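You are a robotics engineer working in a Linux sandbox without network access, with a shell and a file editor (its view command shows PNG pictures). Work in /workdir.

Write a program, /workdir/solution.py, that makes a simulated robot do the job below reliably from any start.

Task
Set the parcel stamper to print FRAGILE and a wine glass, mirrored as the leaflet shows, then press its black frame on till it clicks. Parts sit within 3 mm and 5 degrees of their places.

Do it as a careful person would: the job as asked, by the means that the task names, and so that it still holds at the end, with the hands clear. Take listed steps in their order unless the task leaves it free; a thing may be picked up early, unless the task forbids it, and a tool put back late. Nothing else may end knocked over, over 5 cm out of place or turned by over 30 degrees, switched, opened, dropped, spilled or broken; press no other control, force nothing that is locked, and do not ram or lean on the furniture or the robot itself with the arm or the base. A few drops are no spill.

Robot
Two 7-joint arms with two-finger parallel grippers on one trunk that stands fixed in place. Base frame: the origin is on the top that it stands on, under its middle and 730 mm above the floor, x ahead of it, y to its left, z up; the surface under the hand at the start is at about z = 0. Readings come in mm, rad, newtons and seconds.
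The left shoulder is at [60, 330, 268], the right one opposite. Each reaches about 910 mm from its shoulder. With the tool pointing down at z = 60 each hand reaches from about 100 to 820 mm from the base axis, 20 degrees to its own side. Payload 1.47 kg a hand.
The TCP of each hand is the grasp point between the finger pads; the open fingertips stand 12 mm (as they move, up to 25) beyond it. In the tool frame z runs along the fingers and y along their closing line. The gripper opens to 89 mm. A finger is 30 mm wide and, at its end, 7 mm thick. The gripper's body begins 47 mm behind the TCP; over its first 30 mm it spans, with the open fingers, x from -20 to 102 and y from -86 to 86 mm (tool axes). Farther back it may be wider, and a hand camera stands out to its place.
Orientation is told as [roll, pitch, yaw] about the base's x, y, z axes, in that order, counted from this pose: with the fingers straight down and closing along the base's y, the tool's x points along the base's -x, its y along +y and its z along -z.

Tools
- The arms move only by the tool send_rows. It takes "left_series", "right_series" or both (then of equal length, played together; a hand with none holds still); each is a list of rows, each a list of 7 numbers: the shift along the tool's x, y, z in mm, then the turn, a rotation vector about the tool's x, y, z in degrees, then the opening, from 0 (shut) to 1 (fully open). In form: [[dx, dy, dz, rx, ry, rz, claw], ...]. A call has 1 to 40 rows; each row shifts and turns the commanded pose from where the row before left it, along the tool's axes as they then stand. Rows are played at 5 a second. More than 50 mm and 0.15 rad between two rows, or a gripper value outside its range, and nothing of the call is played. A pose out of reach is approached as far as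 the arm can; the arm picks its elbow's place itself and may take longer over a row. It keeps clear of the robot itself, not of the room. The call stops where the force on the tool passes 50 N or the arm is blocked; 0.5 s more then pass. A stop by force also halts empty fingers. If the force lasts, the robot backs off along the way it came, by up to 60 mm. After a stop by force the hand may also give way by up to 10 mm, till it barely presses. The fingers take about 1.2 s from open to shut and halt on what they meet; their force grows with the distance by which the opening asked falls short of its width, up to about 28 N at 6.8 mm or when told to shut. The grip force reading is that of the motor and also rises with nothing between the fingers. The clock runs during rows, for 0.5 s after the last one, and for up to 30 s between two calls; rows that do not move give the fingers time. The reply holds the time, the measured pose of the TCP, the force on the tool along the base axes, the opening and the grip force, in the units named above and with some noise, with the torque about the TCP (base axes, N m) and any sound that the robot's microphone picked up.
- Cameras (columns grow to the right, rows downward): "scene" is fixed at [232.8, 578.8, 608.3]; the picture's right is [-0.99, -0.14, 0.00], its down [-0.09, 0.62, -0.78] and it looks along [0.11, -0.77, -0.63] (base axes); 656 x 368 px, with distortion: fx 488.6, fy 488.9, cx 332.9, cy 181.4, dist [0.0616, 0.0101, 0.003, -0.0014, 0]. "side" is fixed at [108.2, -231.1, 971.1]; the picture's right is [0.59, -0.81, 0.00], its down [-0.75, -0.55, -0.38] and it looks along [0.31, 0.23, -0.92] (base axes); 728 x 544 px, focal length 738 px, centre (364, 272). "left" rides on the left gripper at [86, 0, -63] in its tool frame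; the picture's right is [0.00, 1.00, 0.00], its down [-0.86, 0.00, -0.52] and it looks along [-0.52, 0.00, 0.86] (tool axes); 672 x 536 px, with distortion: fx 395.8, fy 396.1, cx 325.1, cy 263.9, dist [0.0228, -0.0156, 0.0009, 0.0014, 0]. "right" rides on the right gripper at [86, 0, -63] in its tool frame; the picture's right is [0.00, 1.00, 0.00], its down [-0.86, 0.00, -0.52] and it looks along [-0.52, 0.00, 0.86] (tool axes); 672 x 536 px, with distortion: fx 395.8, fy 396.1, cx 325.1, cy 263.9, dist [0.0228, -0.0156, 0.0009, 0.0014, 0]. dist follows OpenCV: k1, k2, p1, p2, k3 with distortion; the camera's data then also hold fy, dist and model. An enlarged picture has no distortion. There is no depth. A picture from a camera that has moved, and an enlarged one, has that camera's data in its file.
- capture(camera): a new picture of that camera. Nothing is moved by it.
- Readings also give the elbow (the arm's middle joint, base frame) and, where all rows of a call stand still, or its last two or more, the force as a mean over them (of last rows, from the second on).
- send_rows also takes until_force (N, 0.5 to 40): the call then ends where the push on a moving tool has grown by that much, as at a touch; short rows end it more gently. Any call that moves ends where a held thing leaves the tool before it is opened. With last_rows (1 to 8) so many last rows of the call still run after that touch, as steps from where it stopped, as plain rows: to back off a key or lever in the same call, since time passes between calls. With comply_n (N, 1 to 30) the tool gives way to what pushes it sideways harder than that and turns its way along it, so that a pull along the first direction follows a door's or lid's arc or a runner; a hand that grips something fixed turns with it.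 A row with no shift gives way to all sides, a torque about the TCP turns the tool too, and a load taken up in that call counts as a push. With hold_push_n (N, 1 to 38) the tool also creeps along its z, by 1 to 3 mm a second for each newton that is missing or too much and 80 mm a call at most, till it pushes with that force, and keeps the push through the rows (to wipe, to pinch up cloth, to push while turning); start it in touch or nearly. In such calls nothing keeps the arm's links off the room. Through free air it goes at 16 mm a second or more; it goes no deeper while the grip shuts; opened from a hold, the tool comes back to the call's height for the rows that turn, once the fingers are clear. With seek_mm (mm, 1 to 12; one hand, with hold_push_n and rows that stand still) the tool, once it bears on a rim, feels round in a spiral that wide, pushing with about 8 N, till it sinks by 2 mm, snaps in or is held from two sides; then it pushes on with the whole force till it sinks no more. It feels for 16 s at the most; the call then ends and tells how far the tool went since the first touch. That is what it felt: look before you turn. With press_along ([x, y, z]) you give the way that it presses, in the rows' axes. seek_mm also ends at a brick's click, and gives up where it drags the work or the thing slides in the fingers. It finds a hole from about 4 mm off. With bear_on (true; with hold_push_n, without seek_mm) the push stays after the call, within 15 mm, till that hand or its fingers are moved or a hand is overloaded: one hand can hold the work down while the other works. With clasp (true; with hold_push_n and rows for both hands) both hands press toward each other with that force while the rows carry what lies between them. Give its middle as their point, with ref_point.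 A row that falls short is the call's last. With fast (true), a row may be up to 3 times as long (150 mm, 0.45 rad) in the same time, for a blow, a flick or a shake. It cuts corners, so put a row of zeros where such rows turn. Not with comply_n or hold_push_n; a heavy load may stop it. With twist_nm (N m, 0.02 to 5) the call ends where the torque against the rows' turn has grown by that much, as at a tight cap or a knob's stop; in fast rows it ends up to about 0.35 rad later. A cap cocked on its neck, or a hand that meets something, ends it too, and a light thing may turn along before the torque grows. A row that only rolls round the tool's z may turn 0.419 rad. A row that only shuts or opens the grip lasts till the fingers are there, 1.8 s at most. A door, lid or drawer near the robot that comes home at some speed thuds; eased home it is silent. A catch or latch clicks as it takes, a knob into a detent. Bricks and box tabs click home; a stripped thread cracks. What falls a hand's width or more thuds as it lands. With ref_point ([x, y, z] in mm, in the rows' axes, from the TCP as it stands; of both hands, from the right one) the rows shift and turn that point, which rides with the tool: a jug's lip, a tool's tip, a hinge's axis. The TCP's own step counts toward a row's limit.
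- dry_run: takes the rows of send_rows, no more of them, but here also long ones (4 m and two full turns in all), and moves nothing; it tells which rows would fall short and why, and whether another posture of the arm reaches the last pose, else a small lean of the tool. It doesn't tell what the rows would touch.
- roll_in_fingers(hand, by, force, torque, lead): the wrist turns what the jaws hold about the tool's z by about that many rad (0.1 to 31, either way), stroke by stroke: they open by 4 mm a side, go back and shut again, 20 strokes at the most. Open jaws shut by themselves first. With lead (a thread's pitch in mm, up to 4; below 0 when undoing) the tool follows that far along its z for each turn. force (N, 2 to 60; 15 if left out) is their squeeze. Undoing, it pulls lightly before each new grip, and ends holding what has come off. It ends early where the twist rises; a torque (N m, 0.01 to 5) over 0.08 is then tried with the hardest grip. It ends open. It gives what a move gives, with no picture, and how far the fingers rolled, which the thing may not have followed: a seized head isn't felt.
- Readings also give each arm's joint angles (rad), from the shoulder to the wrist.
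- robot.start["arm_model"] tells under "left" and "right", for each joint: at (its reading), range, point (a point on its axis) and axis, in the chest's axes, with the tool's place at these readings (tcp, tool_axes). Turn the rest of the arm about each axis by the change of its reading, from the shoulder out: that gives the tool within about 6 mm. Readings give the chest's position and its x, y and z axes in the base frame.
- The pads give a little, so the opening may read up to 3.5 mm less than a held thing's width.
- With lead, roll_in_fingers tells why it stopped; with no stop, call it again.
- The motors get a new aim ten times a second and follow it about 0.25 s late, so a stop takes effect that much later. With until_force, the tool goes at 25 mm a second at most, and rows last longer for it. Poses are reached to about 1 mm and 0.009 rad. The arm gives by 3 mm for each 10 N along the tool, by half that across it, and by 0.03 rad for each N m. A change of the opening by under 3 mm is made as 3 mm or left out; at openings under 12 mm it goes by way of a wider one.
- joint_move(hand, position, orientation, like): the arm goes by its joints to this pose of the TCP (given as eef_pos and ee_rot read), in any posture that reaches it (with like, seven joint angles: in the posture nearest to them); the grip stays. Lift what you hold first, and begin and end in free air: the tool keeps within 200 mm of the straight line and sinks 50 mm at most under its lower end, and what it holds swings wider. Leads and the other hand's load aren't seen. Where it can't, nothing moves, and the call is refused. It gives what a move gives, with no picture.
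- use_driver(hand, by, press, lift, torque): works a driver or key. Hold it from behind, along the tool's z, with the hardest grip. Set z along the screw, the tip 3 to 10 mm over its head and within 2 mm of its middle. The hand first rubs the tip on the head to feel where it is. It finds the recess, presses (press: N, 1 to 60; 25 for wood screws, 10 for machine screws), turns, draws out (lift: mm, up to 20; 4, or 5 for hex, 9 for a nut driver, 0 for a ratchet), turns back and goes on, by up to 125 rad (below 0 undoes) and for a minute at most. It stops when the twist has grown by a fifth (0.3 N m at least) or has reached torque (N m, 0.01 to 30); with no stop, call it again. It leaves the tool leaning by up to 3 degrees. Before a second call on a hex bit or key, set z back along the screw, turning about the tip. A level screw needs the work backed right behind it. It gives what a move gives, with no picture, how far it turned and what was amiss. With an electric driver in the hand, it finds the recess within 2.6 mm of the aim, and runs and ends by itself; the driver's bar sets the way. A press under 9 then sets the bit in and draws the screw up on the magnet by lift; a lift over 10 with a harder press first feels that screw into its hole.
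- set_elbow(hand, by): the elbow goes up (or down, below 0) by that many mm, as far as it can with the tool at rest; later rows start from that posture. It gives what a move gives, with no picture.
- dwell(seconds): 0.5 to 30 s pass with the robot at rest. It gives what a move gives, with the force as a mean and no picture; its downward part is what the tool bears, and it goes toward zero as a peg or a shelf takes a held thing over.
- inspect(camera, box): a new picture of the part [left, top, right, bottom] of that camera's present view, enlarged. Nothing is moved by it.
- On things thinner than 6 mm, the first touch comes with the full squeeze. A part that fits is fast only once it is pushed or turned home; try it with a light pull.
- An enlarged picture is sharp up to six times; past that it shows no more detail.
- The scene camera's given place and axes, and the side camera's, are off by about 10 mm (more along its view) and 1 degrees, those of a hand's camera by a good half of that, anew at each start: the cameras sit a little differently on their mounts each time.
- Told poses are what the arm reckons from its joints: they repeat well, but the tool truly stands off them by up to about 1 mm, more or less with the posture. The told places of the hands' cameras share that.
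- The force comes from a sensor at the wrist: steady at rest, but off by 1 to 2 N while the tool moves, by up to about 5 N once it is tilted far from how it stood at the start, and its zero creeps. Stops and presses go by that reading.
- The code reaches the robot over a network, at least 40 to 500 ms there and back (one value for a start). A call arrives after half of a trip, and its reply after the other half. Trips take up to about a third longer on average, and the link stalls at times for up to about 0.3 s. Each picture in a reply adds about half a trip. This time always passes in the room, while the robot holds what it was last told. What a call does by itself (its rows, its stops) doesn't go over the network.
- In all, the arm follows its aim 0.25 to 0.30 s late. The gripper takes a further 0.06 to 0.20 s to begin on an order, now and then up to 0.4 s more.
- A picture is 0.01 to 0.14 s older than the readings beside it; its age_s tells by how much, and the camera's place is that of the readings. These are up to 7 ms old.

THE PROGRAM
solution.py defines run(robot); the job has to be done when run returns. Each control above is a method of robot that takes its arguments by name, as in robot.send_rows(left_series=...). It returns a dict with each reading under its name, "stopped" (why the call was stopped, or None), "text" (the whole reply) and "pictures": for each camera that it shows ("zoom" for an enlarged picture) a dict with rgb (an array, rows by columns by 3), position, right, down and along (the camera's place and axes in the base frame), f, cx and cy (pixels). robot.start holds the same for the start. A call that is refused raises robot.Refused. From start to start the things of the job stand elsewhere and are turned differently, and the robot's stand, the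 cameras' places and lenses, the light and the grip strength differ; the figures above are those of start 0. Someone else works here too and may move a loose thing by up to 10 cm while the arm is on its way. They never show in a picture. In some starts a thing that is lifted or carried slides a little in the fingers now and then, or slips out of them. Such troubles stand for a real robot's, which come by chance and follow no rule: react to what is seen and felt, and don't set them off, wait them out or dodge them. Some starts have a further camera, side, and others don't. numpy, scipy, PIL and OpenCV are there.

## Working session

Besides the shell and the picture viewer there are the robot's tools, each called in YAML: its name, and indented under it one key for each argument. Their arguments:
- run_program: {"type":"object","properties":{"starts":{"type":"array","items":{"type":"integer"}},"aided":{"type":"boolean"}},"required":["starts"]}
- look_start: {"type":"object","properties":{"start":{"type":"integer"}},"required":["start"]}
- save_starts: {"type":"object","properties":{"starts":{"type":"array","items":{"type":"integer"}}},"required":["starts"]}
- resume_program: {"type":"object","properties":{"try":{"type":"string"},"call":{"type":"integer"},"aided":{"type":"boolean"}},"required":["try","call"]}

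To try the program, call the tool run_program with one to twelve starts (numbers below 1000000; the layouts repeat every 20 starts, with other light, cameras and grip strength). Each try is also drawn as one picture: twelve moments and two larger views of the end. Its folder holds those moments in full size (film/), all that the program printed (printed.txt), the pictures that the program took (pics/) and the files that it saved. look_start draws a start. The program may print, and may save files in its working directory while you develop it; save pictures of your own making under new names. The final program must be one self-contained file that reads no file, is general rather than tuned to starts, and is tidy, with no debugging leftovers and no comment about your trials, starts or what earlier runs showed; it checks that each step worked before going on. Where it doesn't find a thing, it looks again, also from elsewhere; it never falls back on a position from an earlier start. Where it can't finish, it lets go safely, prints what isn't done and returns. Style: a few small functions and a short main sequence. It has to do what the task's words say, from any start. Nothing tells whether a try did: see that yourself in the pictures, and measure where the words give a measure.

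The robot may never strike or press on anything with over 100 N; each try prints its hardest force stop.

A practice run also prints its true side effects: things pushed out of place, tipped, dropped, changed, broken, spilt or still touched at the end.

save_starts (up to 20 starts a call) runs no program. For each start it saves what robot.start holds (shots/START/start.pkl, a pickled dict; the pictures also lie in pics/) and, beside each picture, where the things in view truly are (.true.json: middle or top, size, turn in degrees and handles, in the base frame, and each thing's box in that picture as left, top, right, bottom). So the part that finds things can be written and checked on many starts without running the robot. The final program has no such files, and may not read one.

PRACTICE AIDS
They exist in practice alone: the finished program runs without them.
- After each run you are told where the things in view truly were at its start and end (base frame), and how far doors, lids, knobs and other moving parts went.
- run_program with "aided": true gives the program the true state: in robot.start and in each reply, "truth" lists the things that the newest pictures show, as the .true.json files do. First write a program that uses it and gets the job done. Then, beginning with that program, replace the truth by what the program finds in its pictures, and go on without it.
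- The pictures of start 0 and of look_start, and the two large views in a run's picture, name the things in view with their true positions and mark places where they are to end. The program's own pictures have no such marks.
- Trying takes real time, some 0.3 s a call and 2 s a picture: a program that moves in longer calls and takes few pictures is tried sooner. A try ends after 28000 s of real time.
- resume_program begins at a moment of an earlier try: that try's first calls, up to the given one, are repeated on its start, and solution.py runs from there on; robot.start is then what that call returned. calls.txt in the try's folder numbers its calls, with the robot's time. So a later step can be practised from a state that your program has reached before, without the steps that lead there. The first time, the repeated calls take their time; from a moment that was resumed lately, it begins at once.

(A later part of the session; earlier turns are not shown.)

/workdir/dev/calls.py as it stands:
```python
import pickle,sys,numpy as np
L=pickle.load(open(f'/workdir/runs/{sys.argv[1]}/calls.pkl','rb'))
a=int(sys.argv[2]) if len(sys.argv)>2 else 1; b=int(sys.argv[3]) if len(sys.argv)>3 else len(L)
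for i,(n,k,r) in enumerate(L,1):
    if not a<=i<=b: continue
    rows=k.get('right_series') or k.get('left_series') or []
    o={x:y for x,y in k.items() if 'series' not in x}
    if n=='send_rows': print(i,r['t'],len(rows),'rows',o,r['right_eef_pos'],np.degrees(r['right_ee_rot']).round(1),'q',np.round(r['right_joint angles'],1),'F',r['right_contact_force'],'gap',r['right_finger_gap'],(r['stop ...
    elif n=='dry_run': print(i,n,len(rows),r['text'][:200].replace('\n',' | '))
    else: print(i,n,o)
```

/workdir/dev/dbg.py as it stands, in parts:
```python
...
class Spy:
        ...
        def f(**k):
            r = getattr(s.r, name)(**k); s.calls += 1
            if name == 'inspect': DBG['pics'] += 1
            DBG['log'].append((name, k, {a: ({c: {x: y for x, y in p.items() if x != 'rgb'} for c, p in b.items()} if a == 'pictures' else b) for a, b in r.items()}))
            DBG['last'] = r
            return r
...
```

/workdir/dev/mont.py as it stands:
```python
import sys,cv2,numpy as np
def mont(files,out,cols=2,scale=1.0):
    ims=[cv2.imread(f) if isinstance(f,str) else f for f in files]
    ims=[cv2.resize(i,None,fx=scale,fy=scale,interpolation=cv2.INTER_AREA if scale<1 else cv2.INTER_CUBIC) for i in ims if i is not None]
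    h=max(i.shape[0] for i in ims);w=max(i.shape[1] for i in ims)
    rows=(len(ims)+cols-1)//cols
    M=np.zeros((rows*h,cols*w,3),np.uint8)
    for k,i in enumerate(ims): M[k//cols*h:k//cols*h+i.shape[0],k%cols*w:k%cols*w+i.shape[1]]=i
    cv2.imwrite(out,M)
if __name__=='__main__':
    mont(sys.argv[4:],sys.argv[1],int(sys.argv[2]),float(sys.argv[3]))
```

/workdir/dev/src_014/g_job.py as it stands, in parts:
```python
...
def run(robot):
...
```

```bash
cd /workdir && grep -vE "holder [01]\.|first" runs/015_start10/log.txt | tail -n +13 | cut -c1-130
```

```text
pick F ('', 1, 31) t 59.6 OK gap 22.1 at [502.  20.  76.] wrist -172 call 48 ov 12
DROP F at [-12.  32.  73.] call 52
   seen [1] q0.70 [ 463. -126.   30.] 132 lean 89 ov 13
   seen [] q0.06 [ 456. -143.   20.] ov 14
   seen [] q0.07 [ 485. -132.   20.] ov 15
   seen [] q0.07 [ 473. -109.   20.] ov 16
pick 1 ('', 15, 31) t 94.3 FAILED gap 30.7 at [439. -68.  91.] wrist 139 call 67 ov 17
   seen [2] q0.75 [ 465. -124.   22.] -164 lean 99 ov 18
pick 2 ('LUMP', 60, 45) t 122.3 FAILED gap 45.1 at [ 464. -126.  114.] wrist 119 call 82 ov 18
   seen [3] q0.97 [ 465. -103.   19.] 10 lean 180 ov 19
pick 3 ('LUMP', 90, 45) t 142.9 OK gap 17.9 at [ 464. -103.   74.] wrist -65 call 95 ov 19
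   load False q0.97 [-0.   -0.   38.51  0.  ] was [-0.   -0.   38.51  0.  ] gap 17.9 ov 19
set_down [263. -90.  84.] lean 180 call 102
   seen [4] q0.97 [264. -88.  19.] 0 lean 180 ov 20
pick 4 ('', 30, 37) t 170.4 OK gap 28.0 at [287. -90.  65.] wrist -173 call 117 ov 21
   load True q0.65 [  12.29   -0.21   20.17 -119.25] was [  11.24   -0.     20.34 -122.  ] gap 28.0 ov 22
set_down [ 283. -110.   79.] lean 156 call 127
   seen [5] q0.95 [266. -93.  15.] -24 lean 92 ov 23
pick 5 ('', 15, 31) t 210.1 OK gap 22.1 at [248. -76.  66.] wrist -176 call 143 ov 24
   load True q0.71 [  3.88   0.12  44.51 -52.4 ] was [  1.91  -0.    41.26 -32.  ] gap 22.1 ov 25
set_down [224. -52.  72.] lean 141 call 154
   seen ['F'] q0.89 [262. -87.  21.] 139 lean 0 ov 26
pick F ('', 0, 31) t 259.6 OK gap 22.1 at [266. -92.  77.] wrist -87 call 169 ov 27
   load True q0.77 [ 7.38 -0.36 39.52  0.42] was [ 5.5 -0.  41.   0. ] gap 22.1 ov 28
pick R ('', 0, 31) t 298.2 OK gap 22.1 at [ 283. -392.   76.] wrist 109 call 192 ov 31
DROP R at [  5. -33.  73.] call 195
   seen [6] q0.85 [ 247. -129.   15.] -16 lean 92 ov 32
   seen [] q0.06 [ 236. -117.   20.] ov 33
pick 6 ('', 19, 37) t 327.1 OK gap 28.0 at [ 250. -131.   65.] wrist -96 call 216 ov 34
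   load True q0.75 [-9.06 -0.42 19.53 90.51] was [-10.  -0.  20.  90.] gap 28.0 ov 35
set_down [266. -92.  76.] lean 177 call 226
   seen [7] q0.89 [266. -91.  15.] -51 lean 91 ov 36
pick 7 ('', 15, 31) t 370.5 OK gap 22.1 at [249. -75.  65.] wrist -175 call 242 ov 37
   load True q0.75 [  0.23   0.1   41.19 -30.54] was [  1.91  -0.    41.26 -32.  ] gap 22.1 ov 38
set_down [263. -50.  77.] lean 150 call 252
   seen ['R'] q0.87 [264. -90.  21.] -90 lean 0 ov 39
pick R ('', 0, 31) t 421.9 OK gap 22.1 at [264. -84.  77.] wrist 118 call 267 ov 40
   load True q0.77 [ 5.61 -0.21 39.51  0.41] was [ 5.5 -0.  41.   0. ] gap 22.1 ov 41
pick A ('', 0, 31) t 451.4 OK gap 22.1 at [478. 134.  77.] wrist -170 call 290 ov 44
DROP A at [ 68. -31.  73.] call 294
   seen [8] q0.92 [ 203. -159.   10.] 136 lean 90 ov 45
   seen [] q0.06 [ 200. -142.   20.] ov 46
   seen [] q0.07 [ 227. -160.   20.] ov 47
pick 8 ('', 24, 37) t 490.1 OK gap 28.0 at [ 201. -160.   63.] wrist -11 call 316 ov 48
   load True q0.87 [ 14.49  -0.01  23.66 -89.02] was [ 15.  -0.  24. -90.] gap 28.0 ov 49
set_down [259. -86.  79.] lean 174 call 326
   seen [9] q0.90 [266. -92.  15.] -46 lean 91 ov 50
pick 9 ('', 15, 31) t 528.4 OK gap 22.1 at [250. -76.  65.] wrist -175 call 342 ov 51
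   load True q0.71 [  3.57   0.45  42.55 -52.03] was [  1.91  -0.    41.26 -32.  ] gap 22.1 ov 52
set_down [226. -52.  71.] lean 141 call 353
   seen ['A'] q0.89 [262. -88.  21.] 135 lean 0 ov 53
pick A ('', 0, 31) t 579.1 OK gap 22.1 at [266. -94.  77.] wrist -84 call 368 ov 54
   load True q0.78 [ 7.36 -0.39 40.23  0.35] was [ 5.5 -0.  41.   0. ] gap 22.1 ov 55
pick G ('', 0, 31) t 612.3 OK gap 22.1 at [ 383. -356.   76.] wrist -31 call 391 ov 58
DROP G at [-91.  -6.  73.] call 394
   seen [10] q0.90 [353.  -0.  19.] 14 lean 101 ov 59
pick 10 ('', 26, 27) t 637.9 OK gap 17.9 at [350.   2.  70.] wrist -57 call 410 ov 60
   load True q0.88 [ 12.26  -0.47  19.89 -97.15] was [  12.     -0.     18.59 -101.  ] gap 17.9 ov 61
set_down [258. -85.  80.] lean 177 call 420
   seen [11] q0.90 [264. -89.  19.] 45 lean 102 ov 62
pick 11 ('', 26, 27) t 676.8 OK gap 17.9 at [262. -86.  69.] wrist -83 call 435 ov 63
   load True q0.88 [ 12.37  -0.65  19.87 -98.97] was [  12.     -0.     18.59 -101.  ] gap 17.9 ov 64
set_down [258. -85.  80.] lean 177 call 446
   seen [12] q0.90 [263. -89.  19.] 45 lean 102 ov 65
pick 12 ('', 26, 27) t 717.9 OK gap 17.9 at [261. -87.  70.] wrist -84 call 461 ov 66
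   load True q0.86 [ 12.6   -0.34  19.86 -98.  ] was [  12.     -0.     18.59 -101.  ] gap 17.9 ov 67
set_down [258. -84.  80.] lean 177 call 471
   seen [13] q0.91 [263. -89.  19.] 45 lean 102 ov 68
pick 13 ('', 26, 27) t 757.9 OK gap 17.9 at [260. -87.  70.] wrist -83 call 486 ov 69
   load True q0.84 [  13.43   -0.88   18.81 -100.86] was [  12.     -0.     18.59 -101.  ] gap 17.9 ov 70
set_down [257. -82.  81.] lean 174 call 496
   seen [14] q0.91 [265. -89.  19.] 45 lean 102 ov 71
pick 14 ('', 26, 27) t 798.2 OK gap 17.9 at [262. -88.  70.] wrist -84 call 511 ov 72
   load True q0.87 [ 12.32  -0.64  20.19 -97.69] was [  12.     -0.     18.59 -101.  ] gap 17.9 ov 73
set_down [258. -84.  80.] lean 177 call 522
   seen [15] q0.90 [264. -89.  19.] 45 lean 102 ov 74
pick 15 ('', 26, 27) t 838.0 OK gap 17.9 at [261. -89.  71.] wrist -84 call 537 ov 75
   load True q0.83 [ 12.47  -0.37  20.87 -97.76] was [  12.     -0.     18.59 -101.  ] gap 17.9 ov 76
set_down [258. -84.  82.] lean 177 call 548
   seen [16] q0.91 [263. -89.  19.] 45 lean 102 ov 77
pick 16 ('', 26, 27) t 877.9 OK gap 17.9 at [260. -88.  71.] wrist -82 call 563 ov 78
   load True q0.84 [  12.93   -1.28   19.52 -100.27] was [  12.     -0.     18.59 -101.  ] gap 17.9 ov 79
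set_down [256. -82.  81.] lean 174 call 573
   seen [17] q0.87 [264. -90.  19.] 45 lean 101 ov 80
pick 17 ('', 26, 27) t 916.8 OK gap 17.9 at [262. -88.  70.] wrist -82 call 588 ov 81
   load True q0.89 [ 12.42  -0.4   19.48 -98.72] was [  12.     -0.     18.59 -101.  ] gap 17.9 ov 82
set_down [258. -84.  80.] lean 177 call 598
   seen [18] q0.90 [263. -89.  19.] 45 lean 102 ov 83
pick 18 ('', 26, 27) t 955.1 OK gap 17.9 at [260. -88.  70.] wrist -83 call 613 ov 84
   load True q0.87 [ 12.12  -0.72  19.8  -98.3 ] was [  12.     -0.     18.59 -101.  ] gap 17.9 ov 85
set_down [258. -84.  80.] lean 177 call 623
   seen [19] q0.90 [263. -89.  19.] 45 lean 102 ov 86
pick 19 ('', 26, 27) t 994.7 OK gap 17.9 at [260. -87.  70.] wrist -83 call 638 ov 87
   load True q0.86 [ 12.49  -0.57  19.38 -98.79] was [  12.     -0.     18.59 -101.  ] gap 17.9 ov 88
set_down [258. -84.  80.] lean 177 call 648
   seen [20] q0.89 [263. -89.  19.] 45 lean 102 ov 89
pick 20 ('', 26, 27) t 1034.5 OK gap 17.9 at [260. -88.  70.] wrist -82 call 663 ov 90
   load True q0.85 [ 12.7    0.23  19.07 -99.32] was [  12.     -0.     18.59 -101.  ] gap 17.9 ov 91
set_down [259. -84.  80.] lean 177 call 673
   seen [21] q0.90 [263. -90.  19.] 45 lean 102 ov 92
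pick 21 ('', 26, 27) t 1073.0 OK gap 17.9 at [261. -88.  70.] wrist -82 call 688 ov 93
   load True q0.83 [  13.37   -1.21   17.51 -102.69] was [  12.     -0.     18.59 -101.  ] gap 17.9 ov 94
set_down [256. -80.  80.] lean 171 call 698
   seen [22] q0.89 [266. -90.  19.] 45 lean 102 ov 95
pick 22 ('', 26, 27) t 1112.4 OK gap 17.9 at [263. -89.  70.] wrist -82 call 713 ov 96
   load True q0.89 [ 12.51  -0.58  19.26 -99.66] was [  12.     -0.     18.59 -101.  ] gap 17.9 ov 97
set_down [256. -82.  80.] lean 174 call 723
   seen [23] q0.90 [264. -89.  19.] 45 lean 102 ov 98
pick 23 ('', 26, 27) t 1152.2 OK gap 17.9 at [262. -88.  70.] wrist -82 call 738 ov 99
   load True q0.86 [ 12.74  -0.4   19.88 -98.61] was [  12.     -0.     18.59 -101.  ] gap 17.9 ov 100
set_down [258. -85.  81.] lean 177 call 749
   seen [24] q0.91 [263. -89.  19.] 45 lean 102 ov 101
pick 24 ('', 26, 27) t 1191.2 OK gap 17.9 at [261. -88.  71.] wrist -83 call 764 ov 102
   load True q0.84 [ 13.38  -1.17  20.49 -99.63] was [  12.     -0.     18.59 -101.  ] gap 17.9 ov 103
set_down [257. -83.  82.] lean 174 call 775
Not done, as G couldn't be put in place. Still to do: G, I, L, E, glass, frame.
Not done, as G couldn't be put in place. Still to do: G, I, L, E, glass, frame.
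```

```bash
cd /workdir && python3 dev/calls.py 015_start0 596 620 | cut -c1-260; echo; python3 dev/calls.py 015_start10 420 436 | cut -c1-300
```

```text
596 972.3 1 rows {} [220.6, -41.5, 55.3] [ -1.8  59.7 133.6] q [ 2.2  0.6 -0.7  2.3 -0.4  1.2  2.6] F [0.6, 0.8, -0.8] gap 27.4  
597 975.9 14 rows {'until_force': 6} [245.3, -64.8, 36.0] [ -1.8  59.6 133.6] q [ 2.2  0.6 -0.7  2.4 -0.5  1.1  2.6] F [0.6, 1.0, -1.1] gap 27.4  
598 977.2 1 rows {} [245.1, -64.7, 36.1] [ -1.8  59.6 133.6] q [ 2.2  0.6 -0.7  2.4 -0.5  1.1  2.6] F [0.2, 0.8, -0.3] gap 18.1  
599 978.4 2 rows {} [244.5, -64.8, 66.4] [ -1.9  59.5 133.6] q [ 2.2  0.5 -0.8  2.4 -0.5  1.2  2.6] F [0.7, 0.9, -1.1] gap 18.1  
600 dry_run 22 every row is in reach
601 979.6 1 rows {} [244.0, -64.2, 94.4] [ -1.8  59.5 133.6] q [ 2.3  0.4 -0.8  2.4 -0.5  1.2  2.6] F [0.6, 1.1, -1.3] gap 18.1  
602 988.7 40 rows {} [285.3, -115.3, 112.3] [-0.3  2.9 75.1] q [ 1.6  0.3 -0.9  2.2 -2.9 -0.8 -0.8] F [0.0, 0.6, -0.3] gap 18.1  
603 989.9 2 rows {} [287.1, -117.9, 111.8] [ 0.  -0.2 89.9] q [ 1.5  0.2 -0.8  2.2 -2.9 -0.8 -1. ] F [-0.2, 0.7, -0.4] gap 18.1  
604 inspect {'camera': 'right', 'box': [217, 271, 459, 464]}
605 dry_run 11 right hand would fall short: row 8 (row 8: the arm would meet the robot's body; short by 2.0 mm and 0.07 rad; another posture of the arm reaches the last pose)
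606 dry_run 17 right hand would fall short: row 10, 11, 12, 13, 14, 15, 16, 17 (row 10: joint 5, 7 at its end (1 is at the shoulder); short by 1.0 mm and 0.105 rad; another posture of the arm reaches the last pose)
607 999.7 2 rows {} [286.8, -118.2, 191.6] [ 0.  -0.2 89.8] q [ 2.1  0.1 -1.4  2.1 -3.1 -1.  -0.9] F [-0.1, 0.8, -0.6] gap 18.1  
608 dry_run 11 right hand would fall short: row 8, 10 (row 8: the arm would meet the robot's body; short by 6.0 mm and 0.122 rad; another posture of the arm reaches the last pose)
609 dry_run 17 right hand would fall short: row 10, 11, 12, 13, 14, 15, 16, 17 (row 10: joint 5, 7 at its end (1 is at the shoulder); short by 2.0 mm and 0.105 rad; another posture of the arm reaches the last pose)
610 1008.8 1 rows {} [286.8, -118.0, 191.6] [ 0.  -0.2 89.8] q [ 2.1  0.1 -1.4  2.1 -3.1 -1.  -0.9] F [-0.1, 0.8, -0.6] gap 18.1  
611 1017.8 40 rows {'until_force': 4} [287.1, -117.8, 71.6] [ 0.  -0.1 89.8] q [ 1.6  0.4 -1.   2.3 -2.6 -0.7 -1.4] F [-0.2, 0.7, -0.3] gap 18.1  
612 1020.1 24 rows {'until_force': 4} [287.1, -118.2, 55.0] [ 0.1 -0.2 89.8] q [ 1.6  0.4 -1.   2.3 -2.6 -0.7 -1.4] F [-0.4, 0.8, 0.4] gap 18.1 stopped in row 8 (right hand): the force on the tool changed by as much as was asked; the commanded pose now lies on
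613 1021.5 1 rows {} [287.1, -118.2, 54.9] [ 0.1 -0.1 89.8] q [ 1.6  0.4 -1.   2.3 -2.6 -0.7 -1.4] F [-0.1, 0.7, -0.1] gap 27.4  
614 1022.5 1 rows {} [287.2, -118.1, 94.7] [-0.1  0.  89.9] q [ 1.7  0.3 -1.1  2.3 -2.7 -0.8 -1.3] F [-0.4, 0.8, -0.4] gap 27.4  
615 1023.9 3 rows {} [286.7, -118.1, 189.6] [-0.2 -0.1 89.9] q [ 2.2  0.2 -1.5  2.1 -3.  -1.  -1. ] F [-0.4, 0.9, -0.4] gap 27.4  
616 joint_move {'hand': 'right', 'position': [361.2523733231258, -186.17454926782295, 212.71280377967807], 'orientation': [1.1102230246251565e-16, 0.36651914291880905, -1.5707963267948966], 'like': [np.float64(0.44542515681841727), -0.3, 0, 2.4, 0, 0.9, -0.9]}

420 658.9 1 rows {} [258.5, -85.1, 80.3] [  0.1  -2.7 -45.2] q [ 1.4 -0.3 -0.5  2.8 -0.3  0.6 -1.2] F [-0.2, -0.8, -0.1] gap 27.2  
421 dry_run 5 every row is in reach
422 659.8 1 rows {} [258.3, -84.5, 90.6] [  0.   -2.7 -45.2] q [ 1.4 -0.3 -0.5  2.8 -0.3  0.7 -1.2] F [0.1, -0.5, -0.2] gap 27.2  
423 662.0 8 rows {} [362.6, -140.9, 317.3] [  0.   20.9 -89.9] q [ 1.1 -0.7 -0.6  2.4 -0.1  1.2 -1. ] F [-0.3, -0.1, -0.8] gap 27.2  
424 inspect {'camera': 'right', 'box': [0, 0, 672, 536]}
425 inspect {'camera': 'right', 'box': [184, 165, 266, 230]}
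426 663.7 1 rows {} [362.6, -140.9, 317.5] [  0.   20.8 -89.9] q [ 1.1 -0.7 -0.6  2.4 -0.1  1.2 -1. ] F [-0.2, -0.2, -0.7] gap 27.2  
427 joint_move {'hand': 'right', 'position': [362.9712091174771, -236.9306764946424, 212.9056403134948], 'orientation': [1.1102230246251565e-16, 0.36651914291880905, -1.5707963267948966], 'like': [np.float64(0.2980387888377838), -0.3, 0, 2.4, 0, 0.9, -0.9]}
428 dry_run 7 every row is in reach
429 666.1 1 rows {} [363.3, -236.8, 212.6] [ -0.1  20.8 -89.9] q [ 0.6 -0.6 -0.5  2.6  0.1  1.  -1.4] F [-0.2, -0.1, -0.5] gap 27.2  
430 669.1 8 rows {} [263.4, -86.9, 91.5] [ -0.5   0.7 -45. ] q [ 1.  -0.3 -0.1  2.8 -0.   0.7 -1.5] F [-0.2, -0.4, 0.0] gap 27.2  
431 inspect {'camera': 'right', 'box': [119, 115, 530, 442]}
432 670.2 1 rows {} [261.4, -87.1, 80.5] [  0.3  -0.1 -44.9] q [ 1.  -0.2 -0.1  2.8 -0.1  0.6 -1.4] F [-0.2, -0.6, -0.1] gap 27.2  
433 673.7 14 rows {'until_force': 6} [262.0, -87.3, 39.9] [  0.3  -0.1 -44.9] q [ 1.  -0.1 -0.1  2.8 -0.   0.4 -1.5] F [-0.3, -0.5, 0.1] gap 27.2  
434 674.9 1 rows {} [261.9, -87.3, 39.9] [  0.3  -0.1 -44.9] q [ 1.  -0.1 -0.1  2.8 -0.   0.4 -1.5] F [-0.3, -0.6, 0.2] gap 17.9  
435 676.8 2 rows {} [261.6, -86.1, 69.3] [  0.3  -0.1 -44.9] q [ 1.  -0.2 -0.1  2.8 -0.1  0.6 -1.4] F [-0.1, -0.8, -0.1] gap 17.9  
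436 dry_run 16 every row is in reach
```

```bash
cd /workdir && for s in 8 18; do grep -vE "holder [01]\.|first|load True|seek|set_down" runs/015_start$s/log.txt | tail -n +13 | sed -E 's/ t [0-9.]+//; s/wrist.*ov/ov/; s/stopped in row.*//' | cut -c1-100 | awk '/DROP/{p=1} p' ; echo; done
```

```text
DROP F at [-117.   85.   74.] call 52
   seen [1] q0.89 [445.  23.  15.] 87 lean 90 ov 14
pick 1 ('', 19, 37) FAILED gap 36.8 at [450.  19.  76.] ov 15
   seen [2] q0.90 [470.  73.  15.] 142 lean 89 ov 16
pick 2 ('', 15, 31) OK gap 22.0 at [452.  84.  66.] ov 17
   seen ['F'] q0.89 [263. -92.  21.] -90 lean 0 ov 19
pick F ('', 0, 31) OK gap 22.0 at [262. -86.  78.] ov 20
pick R ('', 0, 31) OK gap 22.0 at [ 339. -410.   77.] ov 24
DROP R at [-48.  -2.  73.] call 136
   seen [3] q0.94 [431. -61.  15.] -77 lean 91 ov 25
pick 3 ('', 15, 31) OK gap 22.0 at [428. -39.  65.] ov 26
   seen ['R'] q0.87 [263. -90.  21.] 90 lean 0 ov 28
pick R ('', 0, 31) OK gap 22.0 at [262. -96.  78.] ov 29
   !! call 181 [ 271. -143.  106.] gap 0.0  
   load False q0.86 [ 5.5 -0.  41.   0. ] was [ 5.5 -0.  41.   0. ] gap 0.0 ov 29
   seen ['R'] q0.88 [ 275. -127.   21.] 45 lean 0 ov 30
pick R ('', 0, 31) OK gap 22.0 at [ 270. -131.   77.] ov 31
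pick A ('', 0, 26.5) OK gap 22.0 at [297.   9.  77.] ov 35
DROP A at [76. -7. 72.] call 221
   seen [] q0.41 [283. 229.  20.] ov 36
   lump 1.209 100 -6 ov 37
pick 4 ('LUMP', 120, 45) OK gap 18.5 at [ 356. -279.   88.] ov 37
   load False q0.41 [ 0.   -0.   52.51  0.  ] was [ 0.   -0.   52.51  0.  ] gap 18.5 ov 37
   seen ['A'] q0.85 [ 263. -111.   21.] 175 lean 0 ov 38
pick A ('', 1, 31) OK gap 22.0 at [ 268. -111.   78.] ov 39
pick G ('', 0, 31) OK gap 22.0 at [ 456. -321.   78.] ov 43
DROP G at [-82.  22.  73.] call 309
   seen [5] q0.95 [ 499. -200.   15.] 176 lean 90 ov 44
pick 5 ('', 20, 37) OK gap 28.0 at [ 493. -199.   65.] ov 45
   seen [6] q0.93 [264. -92.  15.] -46 lean 92 ov 47
pick 6 ('', 15, 31) OK gap 22.0 at [247. -76.  66.] ov 48
   seen ['G'] q0.87 [262. -92.  21.] -89 lean 0 ov 50
pick G ('', 0, 31) OK gap 22.0 at [262. -85.  76.] ov 51
pick I ('', 0, 31) OK gap 22.0 at [341. 137.  77.] ov 55
DROP I at [98. 31. 73.] call 403
   seen ['I'] q0.90 [ 493. -289.   21.] -102 lean 0 ov 56
pick I ('', 13, 27) OK gap 17.8 at [ 480. -287.   76.] ov 57
   seen ['I'] q0.92 [264. -92.  21.] -180 lean 0 ov 59
pick I ('', 0, 31) OK gap 22.0 at [270. -92.  77.] ov 60
pick L ('', 1, 31) OK gap 22.0 at [ 340. -466.   76.] ov 64
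DROP L at [34. 58. 72.] call 471
   seen [7] q0.92 [ 406. -232.   19.] -170 lean 103 ov 65
pick 7 ('LUMP', 75, 45) OK gap 29.7 at [ 406. -234.   74.] ov 65
   load False q0.92 [ 0.   -0.   38.51  0.  ] was [ 0.   -0.   38.51  0.  ] gap 29.7 ov 65
   seen [8] q0.93 [260. -92.  19.] -90 lean 101 ov 66
pick 8 ('', 26, 27) OK gap 17.8 at [261. -92.  71.] ov 67
   seen [9] q0.94 [263. -92.  19.] -135 lean 103 ov 69
pick 9 ('', 16, 27) OK gap 17.8 at [246. -77.  65.] ov 70
   seen ['L'] q0.90 [264. -46.  21.] -180 lean 0 ov 72
pick L ('', 0, 31) OK gap 22.0 at [270. -45.  77.] ov 73
pick E ('', 0, 31) OK gap 22.0 at [376.  23.  77.] ov 77
DROP E at [-47.  28.  73.] call 589
   seen ['E'] q0.91 [406. -75.  22.] -152 lean 49 ov 78
pick E ('', 1, 31) OK gap 22.0 at [391. -82.  72.] ov 79
pick glass ('', 1, 31) OK gap 22.0 at [ 509. -306.   76.] ov 83
DROP glass at [62. 35. 74.] call 632
   seen [10] q0.71 [ 408. -246.   20.] 98 lean 174 ov 84
   seen [] q0.40 [ 387. -245.   20.] ov 85
pick 10 ('LUMP', 75, 45) OK gap 17.8 at [ 408. -246.   74.] ov 85
   load False q0.40 [ 0.   -0.   38.51  0.  ] was [ 0.   -0.   38.51  0.  ] gap 17.8 ov 85
   seen [11] q0.95 [ 263. -100.   19.] 180 lean 102 ov 86
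pick 11 ('', 16, 27) OK gap 17.8 at [263. -78.  66.] ov 87
   seen ['glass'] q0.89 [263. -47.  21.] -135 lean 0 ov 89
pick glass ('', 1, 31) OK gap 22.0 at [266. -43.  77.] ov 90
pick frame ('', 0, 53) OK gap 44.1 at [ 460. -130.   62.] ov 94
DROP frame at [  3. -28.  73.] call 722
   seen [] q0.42 [283. 228.  20.] ov 99
Not done, as frame wasn't found. Still to do: frame.
Not done, as frame wasn't found. Still to do: frame.

DROP F at [ -8. 111.  72.] call 51
   seen [1] q0.66 [ 468. -165.   19.] 0 lean 173 ov 13
   seen [] q0.53 [ 447. -170.   20.] ov 14
pick 1 ('LUMP', 60, 45) FAILED gap 44.9 at [ 467. -165.  114.] ov 14
   seen [2] q0.74 [ 458. -165.   23.] -7 lean 87 ov 15
pick 2 ('', 23, 37) FAILED gap 36.8 at [ 455. -165.   97.] ov 16
   seen [3] q0.74 [ 460. -165.   16.] -6 lean 87 ov 17
pick 3 ('LUMP', 90, 45) OK gap 30.8 at [ 459. -165.   74.] ov 17
   load False q0.74 [-0.   -0.   38.51  0.  ] was [-0.   -0.   38.51  0.  ] gap 30.8 ov 17
   seen [4] q0.90 [406.  -1.  15.] 160 lean 92 ov 18
pick 4 ('', 19, 37) OK gap 28.1 at [400.  -1.  65.] ov 19
   seen [5] q0.81 [460.   2.  16.] -47 lean 89 ov 21
pick 5 ('', 15, 31) OK gap 22.1 at [461. -20.  67.] ov 22
   !! call 146 [ 344. -112.  108.] gap 0.0  
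   seen [6] q0.80 [ 308. -167.   16.] -148 lean 92 ov 24
pick 6 ('LUMP', 15, 45) OK gap 29.7 at [ 307. -169.   64.] ov 24
   load False q0.80 [ 0.   -0.   27.51  0.  ] was [ 0.   -0.   27.51  0.  ] gap 29.7 ov 24
   seen [7] q0.92 [411.  -2.  15.] 0 lean 91 ov 25
pick 7 ('', 20, 37) OK gap 28.1 at [414.  -2.  64.] ov 26
   seen [8] q0.81 [461.   2.  16.] -43 lean 89 ov 28
pick 8 ('', 15, 31) OK gap 22.1 at [461. -20.  66.] ov 29
   seen ['F'] q0.91 [411.  -2.  21.] -45 lean 0 ov 31
pick F ('', 0, 31) OK gap 22.1 at [406.   2.  77.] ov 32
pick R ('', 0, 31) OK gap 22.1 at [ 441. -469.   76.] ov 36
DROP R at [-36. 118.  72.] call 257
   seen ['R'] q0.89 [ 478. -146.   33.] -149 lean 0 ov 37
pick R ('', 0, 31) OK gap 22.1 at [ 482. -143.   89.] ov 38
pick A ('', 1, 31) OK gap 22.1 at [278.   2.  77.] ov 42
DROP A at [-55. -35.  73.] call 300
   seen ['A'] q0.81 [ 326. -126.   21.] -167 lean 0 ov 43
pick A ('', 5, 26.5) OK gap 22.1 at [ 316. -128.   77.] ov 44
   !! call 322 [411. -10. 105.] gap 0.0  
   seen ['A'] q0.91 [ 406. -104.   21.] -175 lean 55 ov 46
pick A ('', 15, 31) OK gap 22.1 at [ 399. -105.   79.] ov 47
   seen ['A'] q0.89 [411.  -2.  21.] -45 lean 0 ov 49
pick A ('', 0, 31) OK gap 22.1 at [406.   3.  78.] ov 50
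pick G ('', 0, 31) OK gap 22.1 at [321. -51.  76.] ov 54
DROP G at [ 8. 23. 73.] call 387
   seen [9] q0.89 [ 414. -186.   19.] -131 lean 103 ov 55
pick 9 ('', 26, 22.5) OK gap 17.9 at [ 414. -187.   70.] ov 56
   !! call 409 [ 276. -154.   99.] gap 0.0  
   seen [10] q0.89 [ 194. -161.   10.] 175 lean 90 ov 58
pick 10 ('', 20, 37) OK gap 28.1 at [ 194. -156.   60.] ov 59
   seen [11] q0.93 [262. -95.  15.] -48 lean 91 ov 61
pick 11 ('', 15, 31) OK gap 22.1 at [246. -78.  65.] ov 62
   seen ['G'] q0.86 [261. -93.  21.] 90 lean 0 ov 64
pick G ('', 1, 31) OK gap 22.1 at [260. -96.  76.] ov 65
   seen ['G'] q0.82 [261. -93.  21.] -90 lean 0 ov 67
pick G ('', 0, 31) OK gap 22.1 at [261. -86.  77.] ov 68
pick I ('', 0, 31) OK gap 22.1 at [409. 119.  77.] ov 72
DROP I at [22.  6. 73.] call 529
   lump 1.244 103 -9 ov 73
pick 12 ('LUMP', 120, 45) FAILED gap 44.9 at [ 352. -284.   98.] ov 73
   lump 0.484 20 10 ov 74
pick 13 ('LUMP', 180, 45) OK gap 17.9 at [ 370. -201.  106.] ov 74
   load False q0.80 [ 0.   -0.   70.51  0.  ] was [ 0.   -0.   70.51  0.  ] gap 17.9 ov 74
   seen ['I'] q0.90 [ 261. -101.   21.] -180 lean 0 ov 75
pick I ('', 1, 31) OK gap 22.1 at [ 265. -101.   77.] ov 76
pick L ('', 1, 31) OK gap 22.1 at [ 294. -453.   77.] ov 80
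DROP L at [-92.  86.  72.] call 648
   seen [14] q0.85 [ 446. -134.   29.] -10 lean 102 ov 81
pick 14 ('', 26, 27) OK gap 17.9 at [ 446. -131.   82.] ov 82
   seen [15] q0.92 [261. -92.  19.] -134 lean 102 ov 84
pick 15 ('', 16, 27) OK gap 17.9 at [245. -76.  66.] ov 85
   seen ['L'] q0.85 [410.  -2.  21.] -179 lean 0 ov 87
pick L ('', 1, 31) OK gap 22.1 at [414.  -1.  77.] ov 88
pick E ('', 0, 31) OK gap 22.1 at [327. -11.  76.] ov 92
DROP E at [82. 22. 72.] call 743
   seen [16] q0.86 [ 411. -274.   15.] -72 lean 89 ov 93
pick 16 ('LUMP', 15, 45) OK gap 29.7 at [ 411. -272.   63.] ov 93
   load False q0.86 [ 0.   -0.   27.51  0.  ] was [ 0.   -0.   27.51  0.  ] gap 29.7 ov 93
   seen [17] q0.88 [264. -93.  15.] 142 lean 90 ov 94
pick 17 ('', 15, 31) OK gap 22.1 at [287. -91.  66.] ov 95
   seen ['E'] q0.88 [260. -93.  21.] -90 lean 0 ov 97
pick E ('', 0, 31) OK gap 22.1 at [260. -87.  77.] ov 98
pick glass ('', 0, 31) OK gap 22.1 at [ 432. -341.   77.] ov 102
DROP glass at [-93. -29.  73.] call 832
   seen [18] q0.91 [165. -65.   9.] 23 lean 90 ov 103
pick 18 ('', 15, 31) OK gap 22.1 at [188. -65.  60.] ov 104
   seen ['glass'] q0.87 [261. -94.  21.] -90 lean 0 ov 106
pick glass ('', 0, 31) OK gap 22.1 at [261. -86.  76.] ov 107
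pick frame ('', 0, 53) OK gap 43.9 at [ 463. -181.   62.] ov 111
DROP frame at [-3.  6. 73.] call 900
Not done, as frame wasn't found. Still to do: frame.
Not done, as frame wasn't found. Still to do: frame.
```

```bash
cd /workdir && python3 dev/calls.py 015_start8 722 740 | cut -c1-120; ls runs/015_start8/pics | grep png | tail -12 | tr '\n' ' '; ls runs/015_start18/pics | grep png | tail -12| tr '\n' ' '; python3 - <<'E'
import glob,subprocess
a=sorted(glob.glob('/workdir/runs/015_start8/pics/*zoom.png'),key=lambda f:int(f.split('/')[-1].split('_')[0]))
b=sorted(glob.glob('/workdir/runs/015_start18/pics/*zoom.png'),key=lambda f:int(f.split('/')[-1].split('_')[0]))
subprocess.run(['python3','dev/mont.py','dev/m1.png','2','1',a[-9],a[-5],b[-8],b[-4]])
E
```

```text
722 1068.8 22 rows {} [334.4, -184.0, 91.1] [ 0.1  0.1 88.1] q [ 0.6 -0.3 -0.1  2.8 -0.1  0.7  2.1] F [0.0, 0.0, -0.9] g
723 1070.0 1 rows {} [334.1, -184.0, 90.8] [ 0.1  0.1 88.2] q [ 0.6 -0.3 -0.1  2.8 -0.1  0.7  2.1] F [-0.1, 0.2, 0.0] ga
724 1071.9 1 rows {} [334.2, -184.0, 90.7] [ 0.1  0.1 88.2] q [ 0.6 -0.3 -0.1  2.8 -0.1  0.7  2.1] F [0.3, 0.2, 0.1] gap
725 dry_run 13 every row is in reach
726 1077.5 24 rows {} [360.3, -241.3, 316.5] [  0.2  21.4 -89.9] q [ 1.3 -1.1 -0.8  2.4 -0.5  1.4 -0.8] F [0.0, 0.1, -0.
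727 inspect {'camera': 'right', 'box': [0, 0, 672, 536]}
728 dry_run 2 every row is in reach
729 1078.8 1 rows {} [361.2, -237.7, 316.6] [ -0.2  21.  -90.2] q [ 1.3 -1.1 -0.8  2.4 -0.5  1.4 -0.8] F [-0.3, -0.1, 0.
730 inspect {'camera': 'right', 'box': [0, 0, 672, 536]}
731 dry_run 4 every row is in reach
732 1081.8 6 rows {} [362.1, -439.5, 322.1] [  0.3   9.7 -90.1] q [ 1.1 -1.2 -0.9  2.2 -0.7  1.8 -1.1] F [-0.1, 0.4, -0.
733 inspect {'camera': 'right', 'box': [0, 0, 672, 536]}
734 dry_run 7 every row is in reach
735 1085.6 12 rows {} [360.8, 27.3, 316.6] [  0.   21.  -90.1] q [ 1.9 -0.5 -0.9  2.1 -0.2  1.  -0.6] F [-0.2, 0.0, -0.2
736 inspect {'camera': 'right', 'box': [0, 0, 672, 536]}
737 inspect {'camera': 'right', 'box': [195, 5, 282, 75]}
738 dry_run 6 every row is in reach
739 1089.5 10 rows {} [361.7, -368.8, 317.4] [  0.1  21.1 -90.1] q [ 1.2 -1.2 -0.9  2.3 -0.5  1.7 -1. ] F [-0.2, -0.2, -
740 inspect {'camera': 'right', 'box': [0, 0, 672, 536]}
767_zoom.png 768_zoom.png 772_zoom.png 784_zoom.png 787_zoom.png 790_zoom.png 793_zoom.png 794_zoom.png 797_zoom.png 801_zoom.png 804_zoom.png 807_zoom.png 944_zoom.png 951_zoom.png 952_zoom.png 956_zoom.png 969_zoom.png 972_zoom.png 975_zoom.png 978_zoom.png 981_zoom.png 984_zoom.png 987_zoom.png 990_zoom.png 
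```

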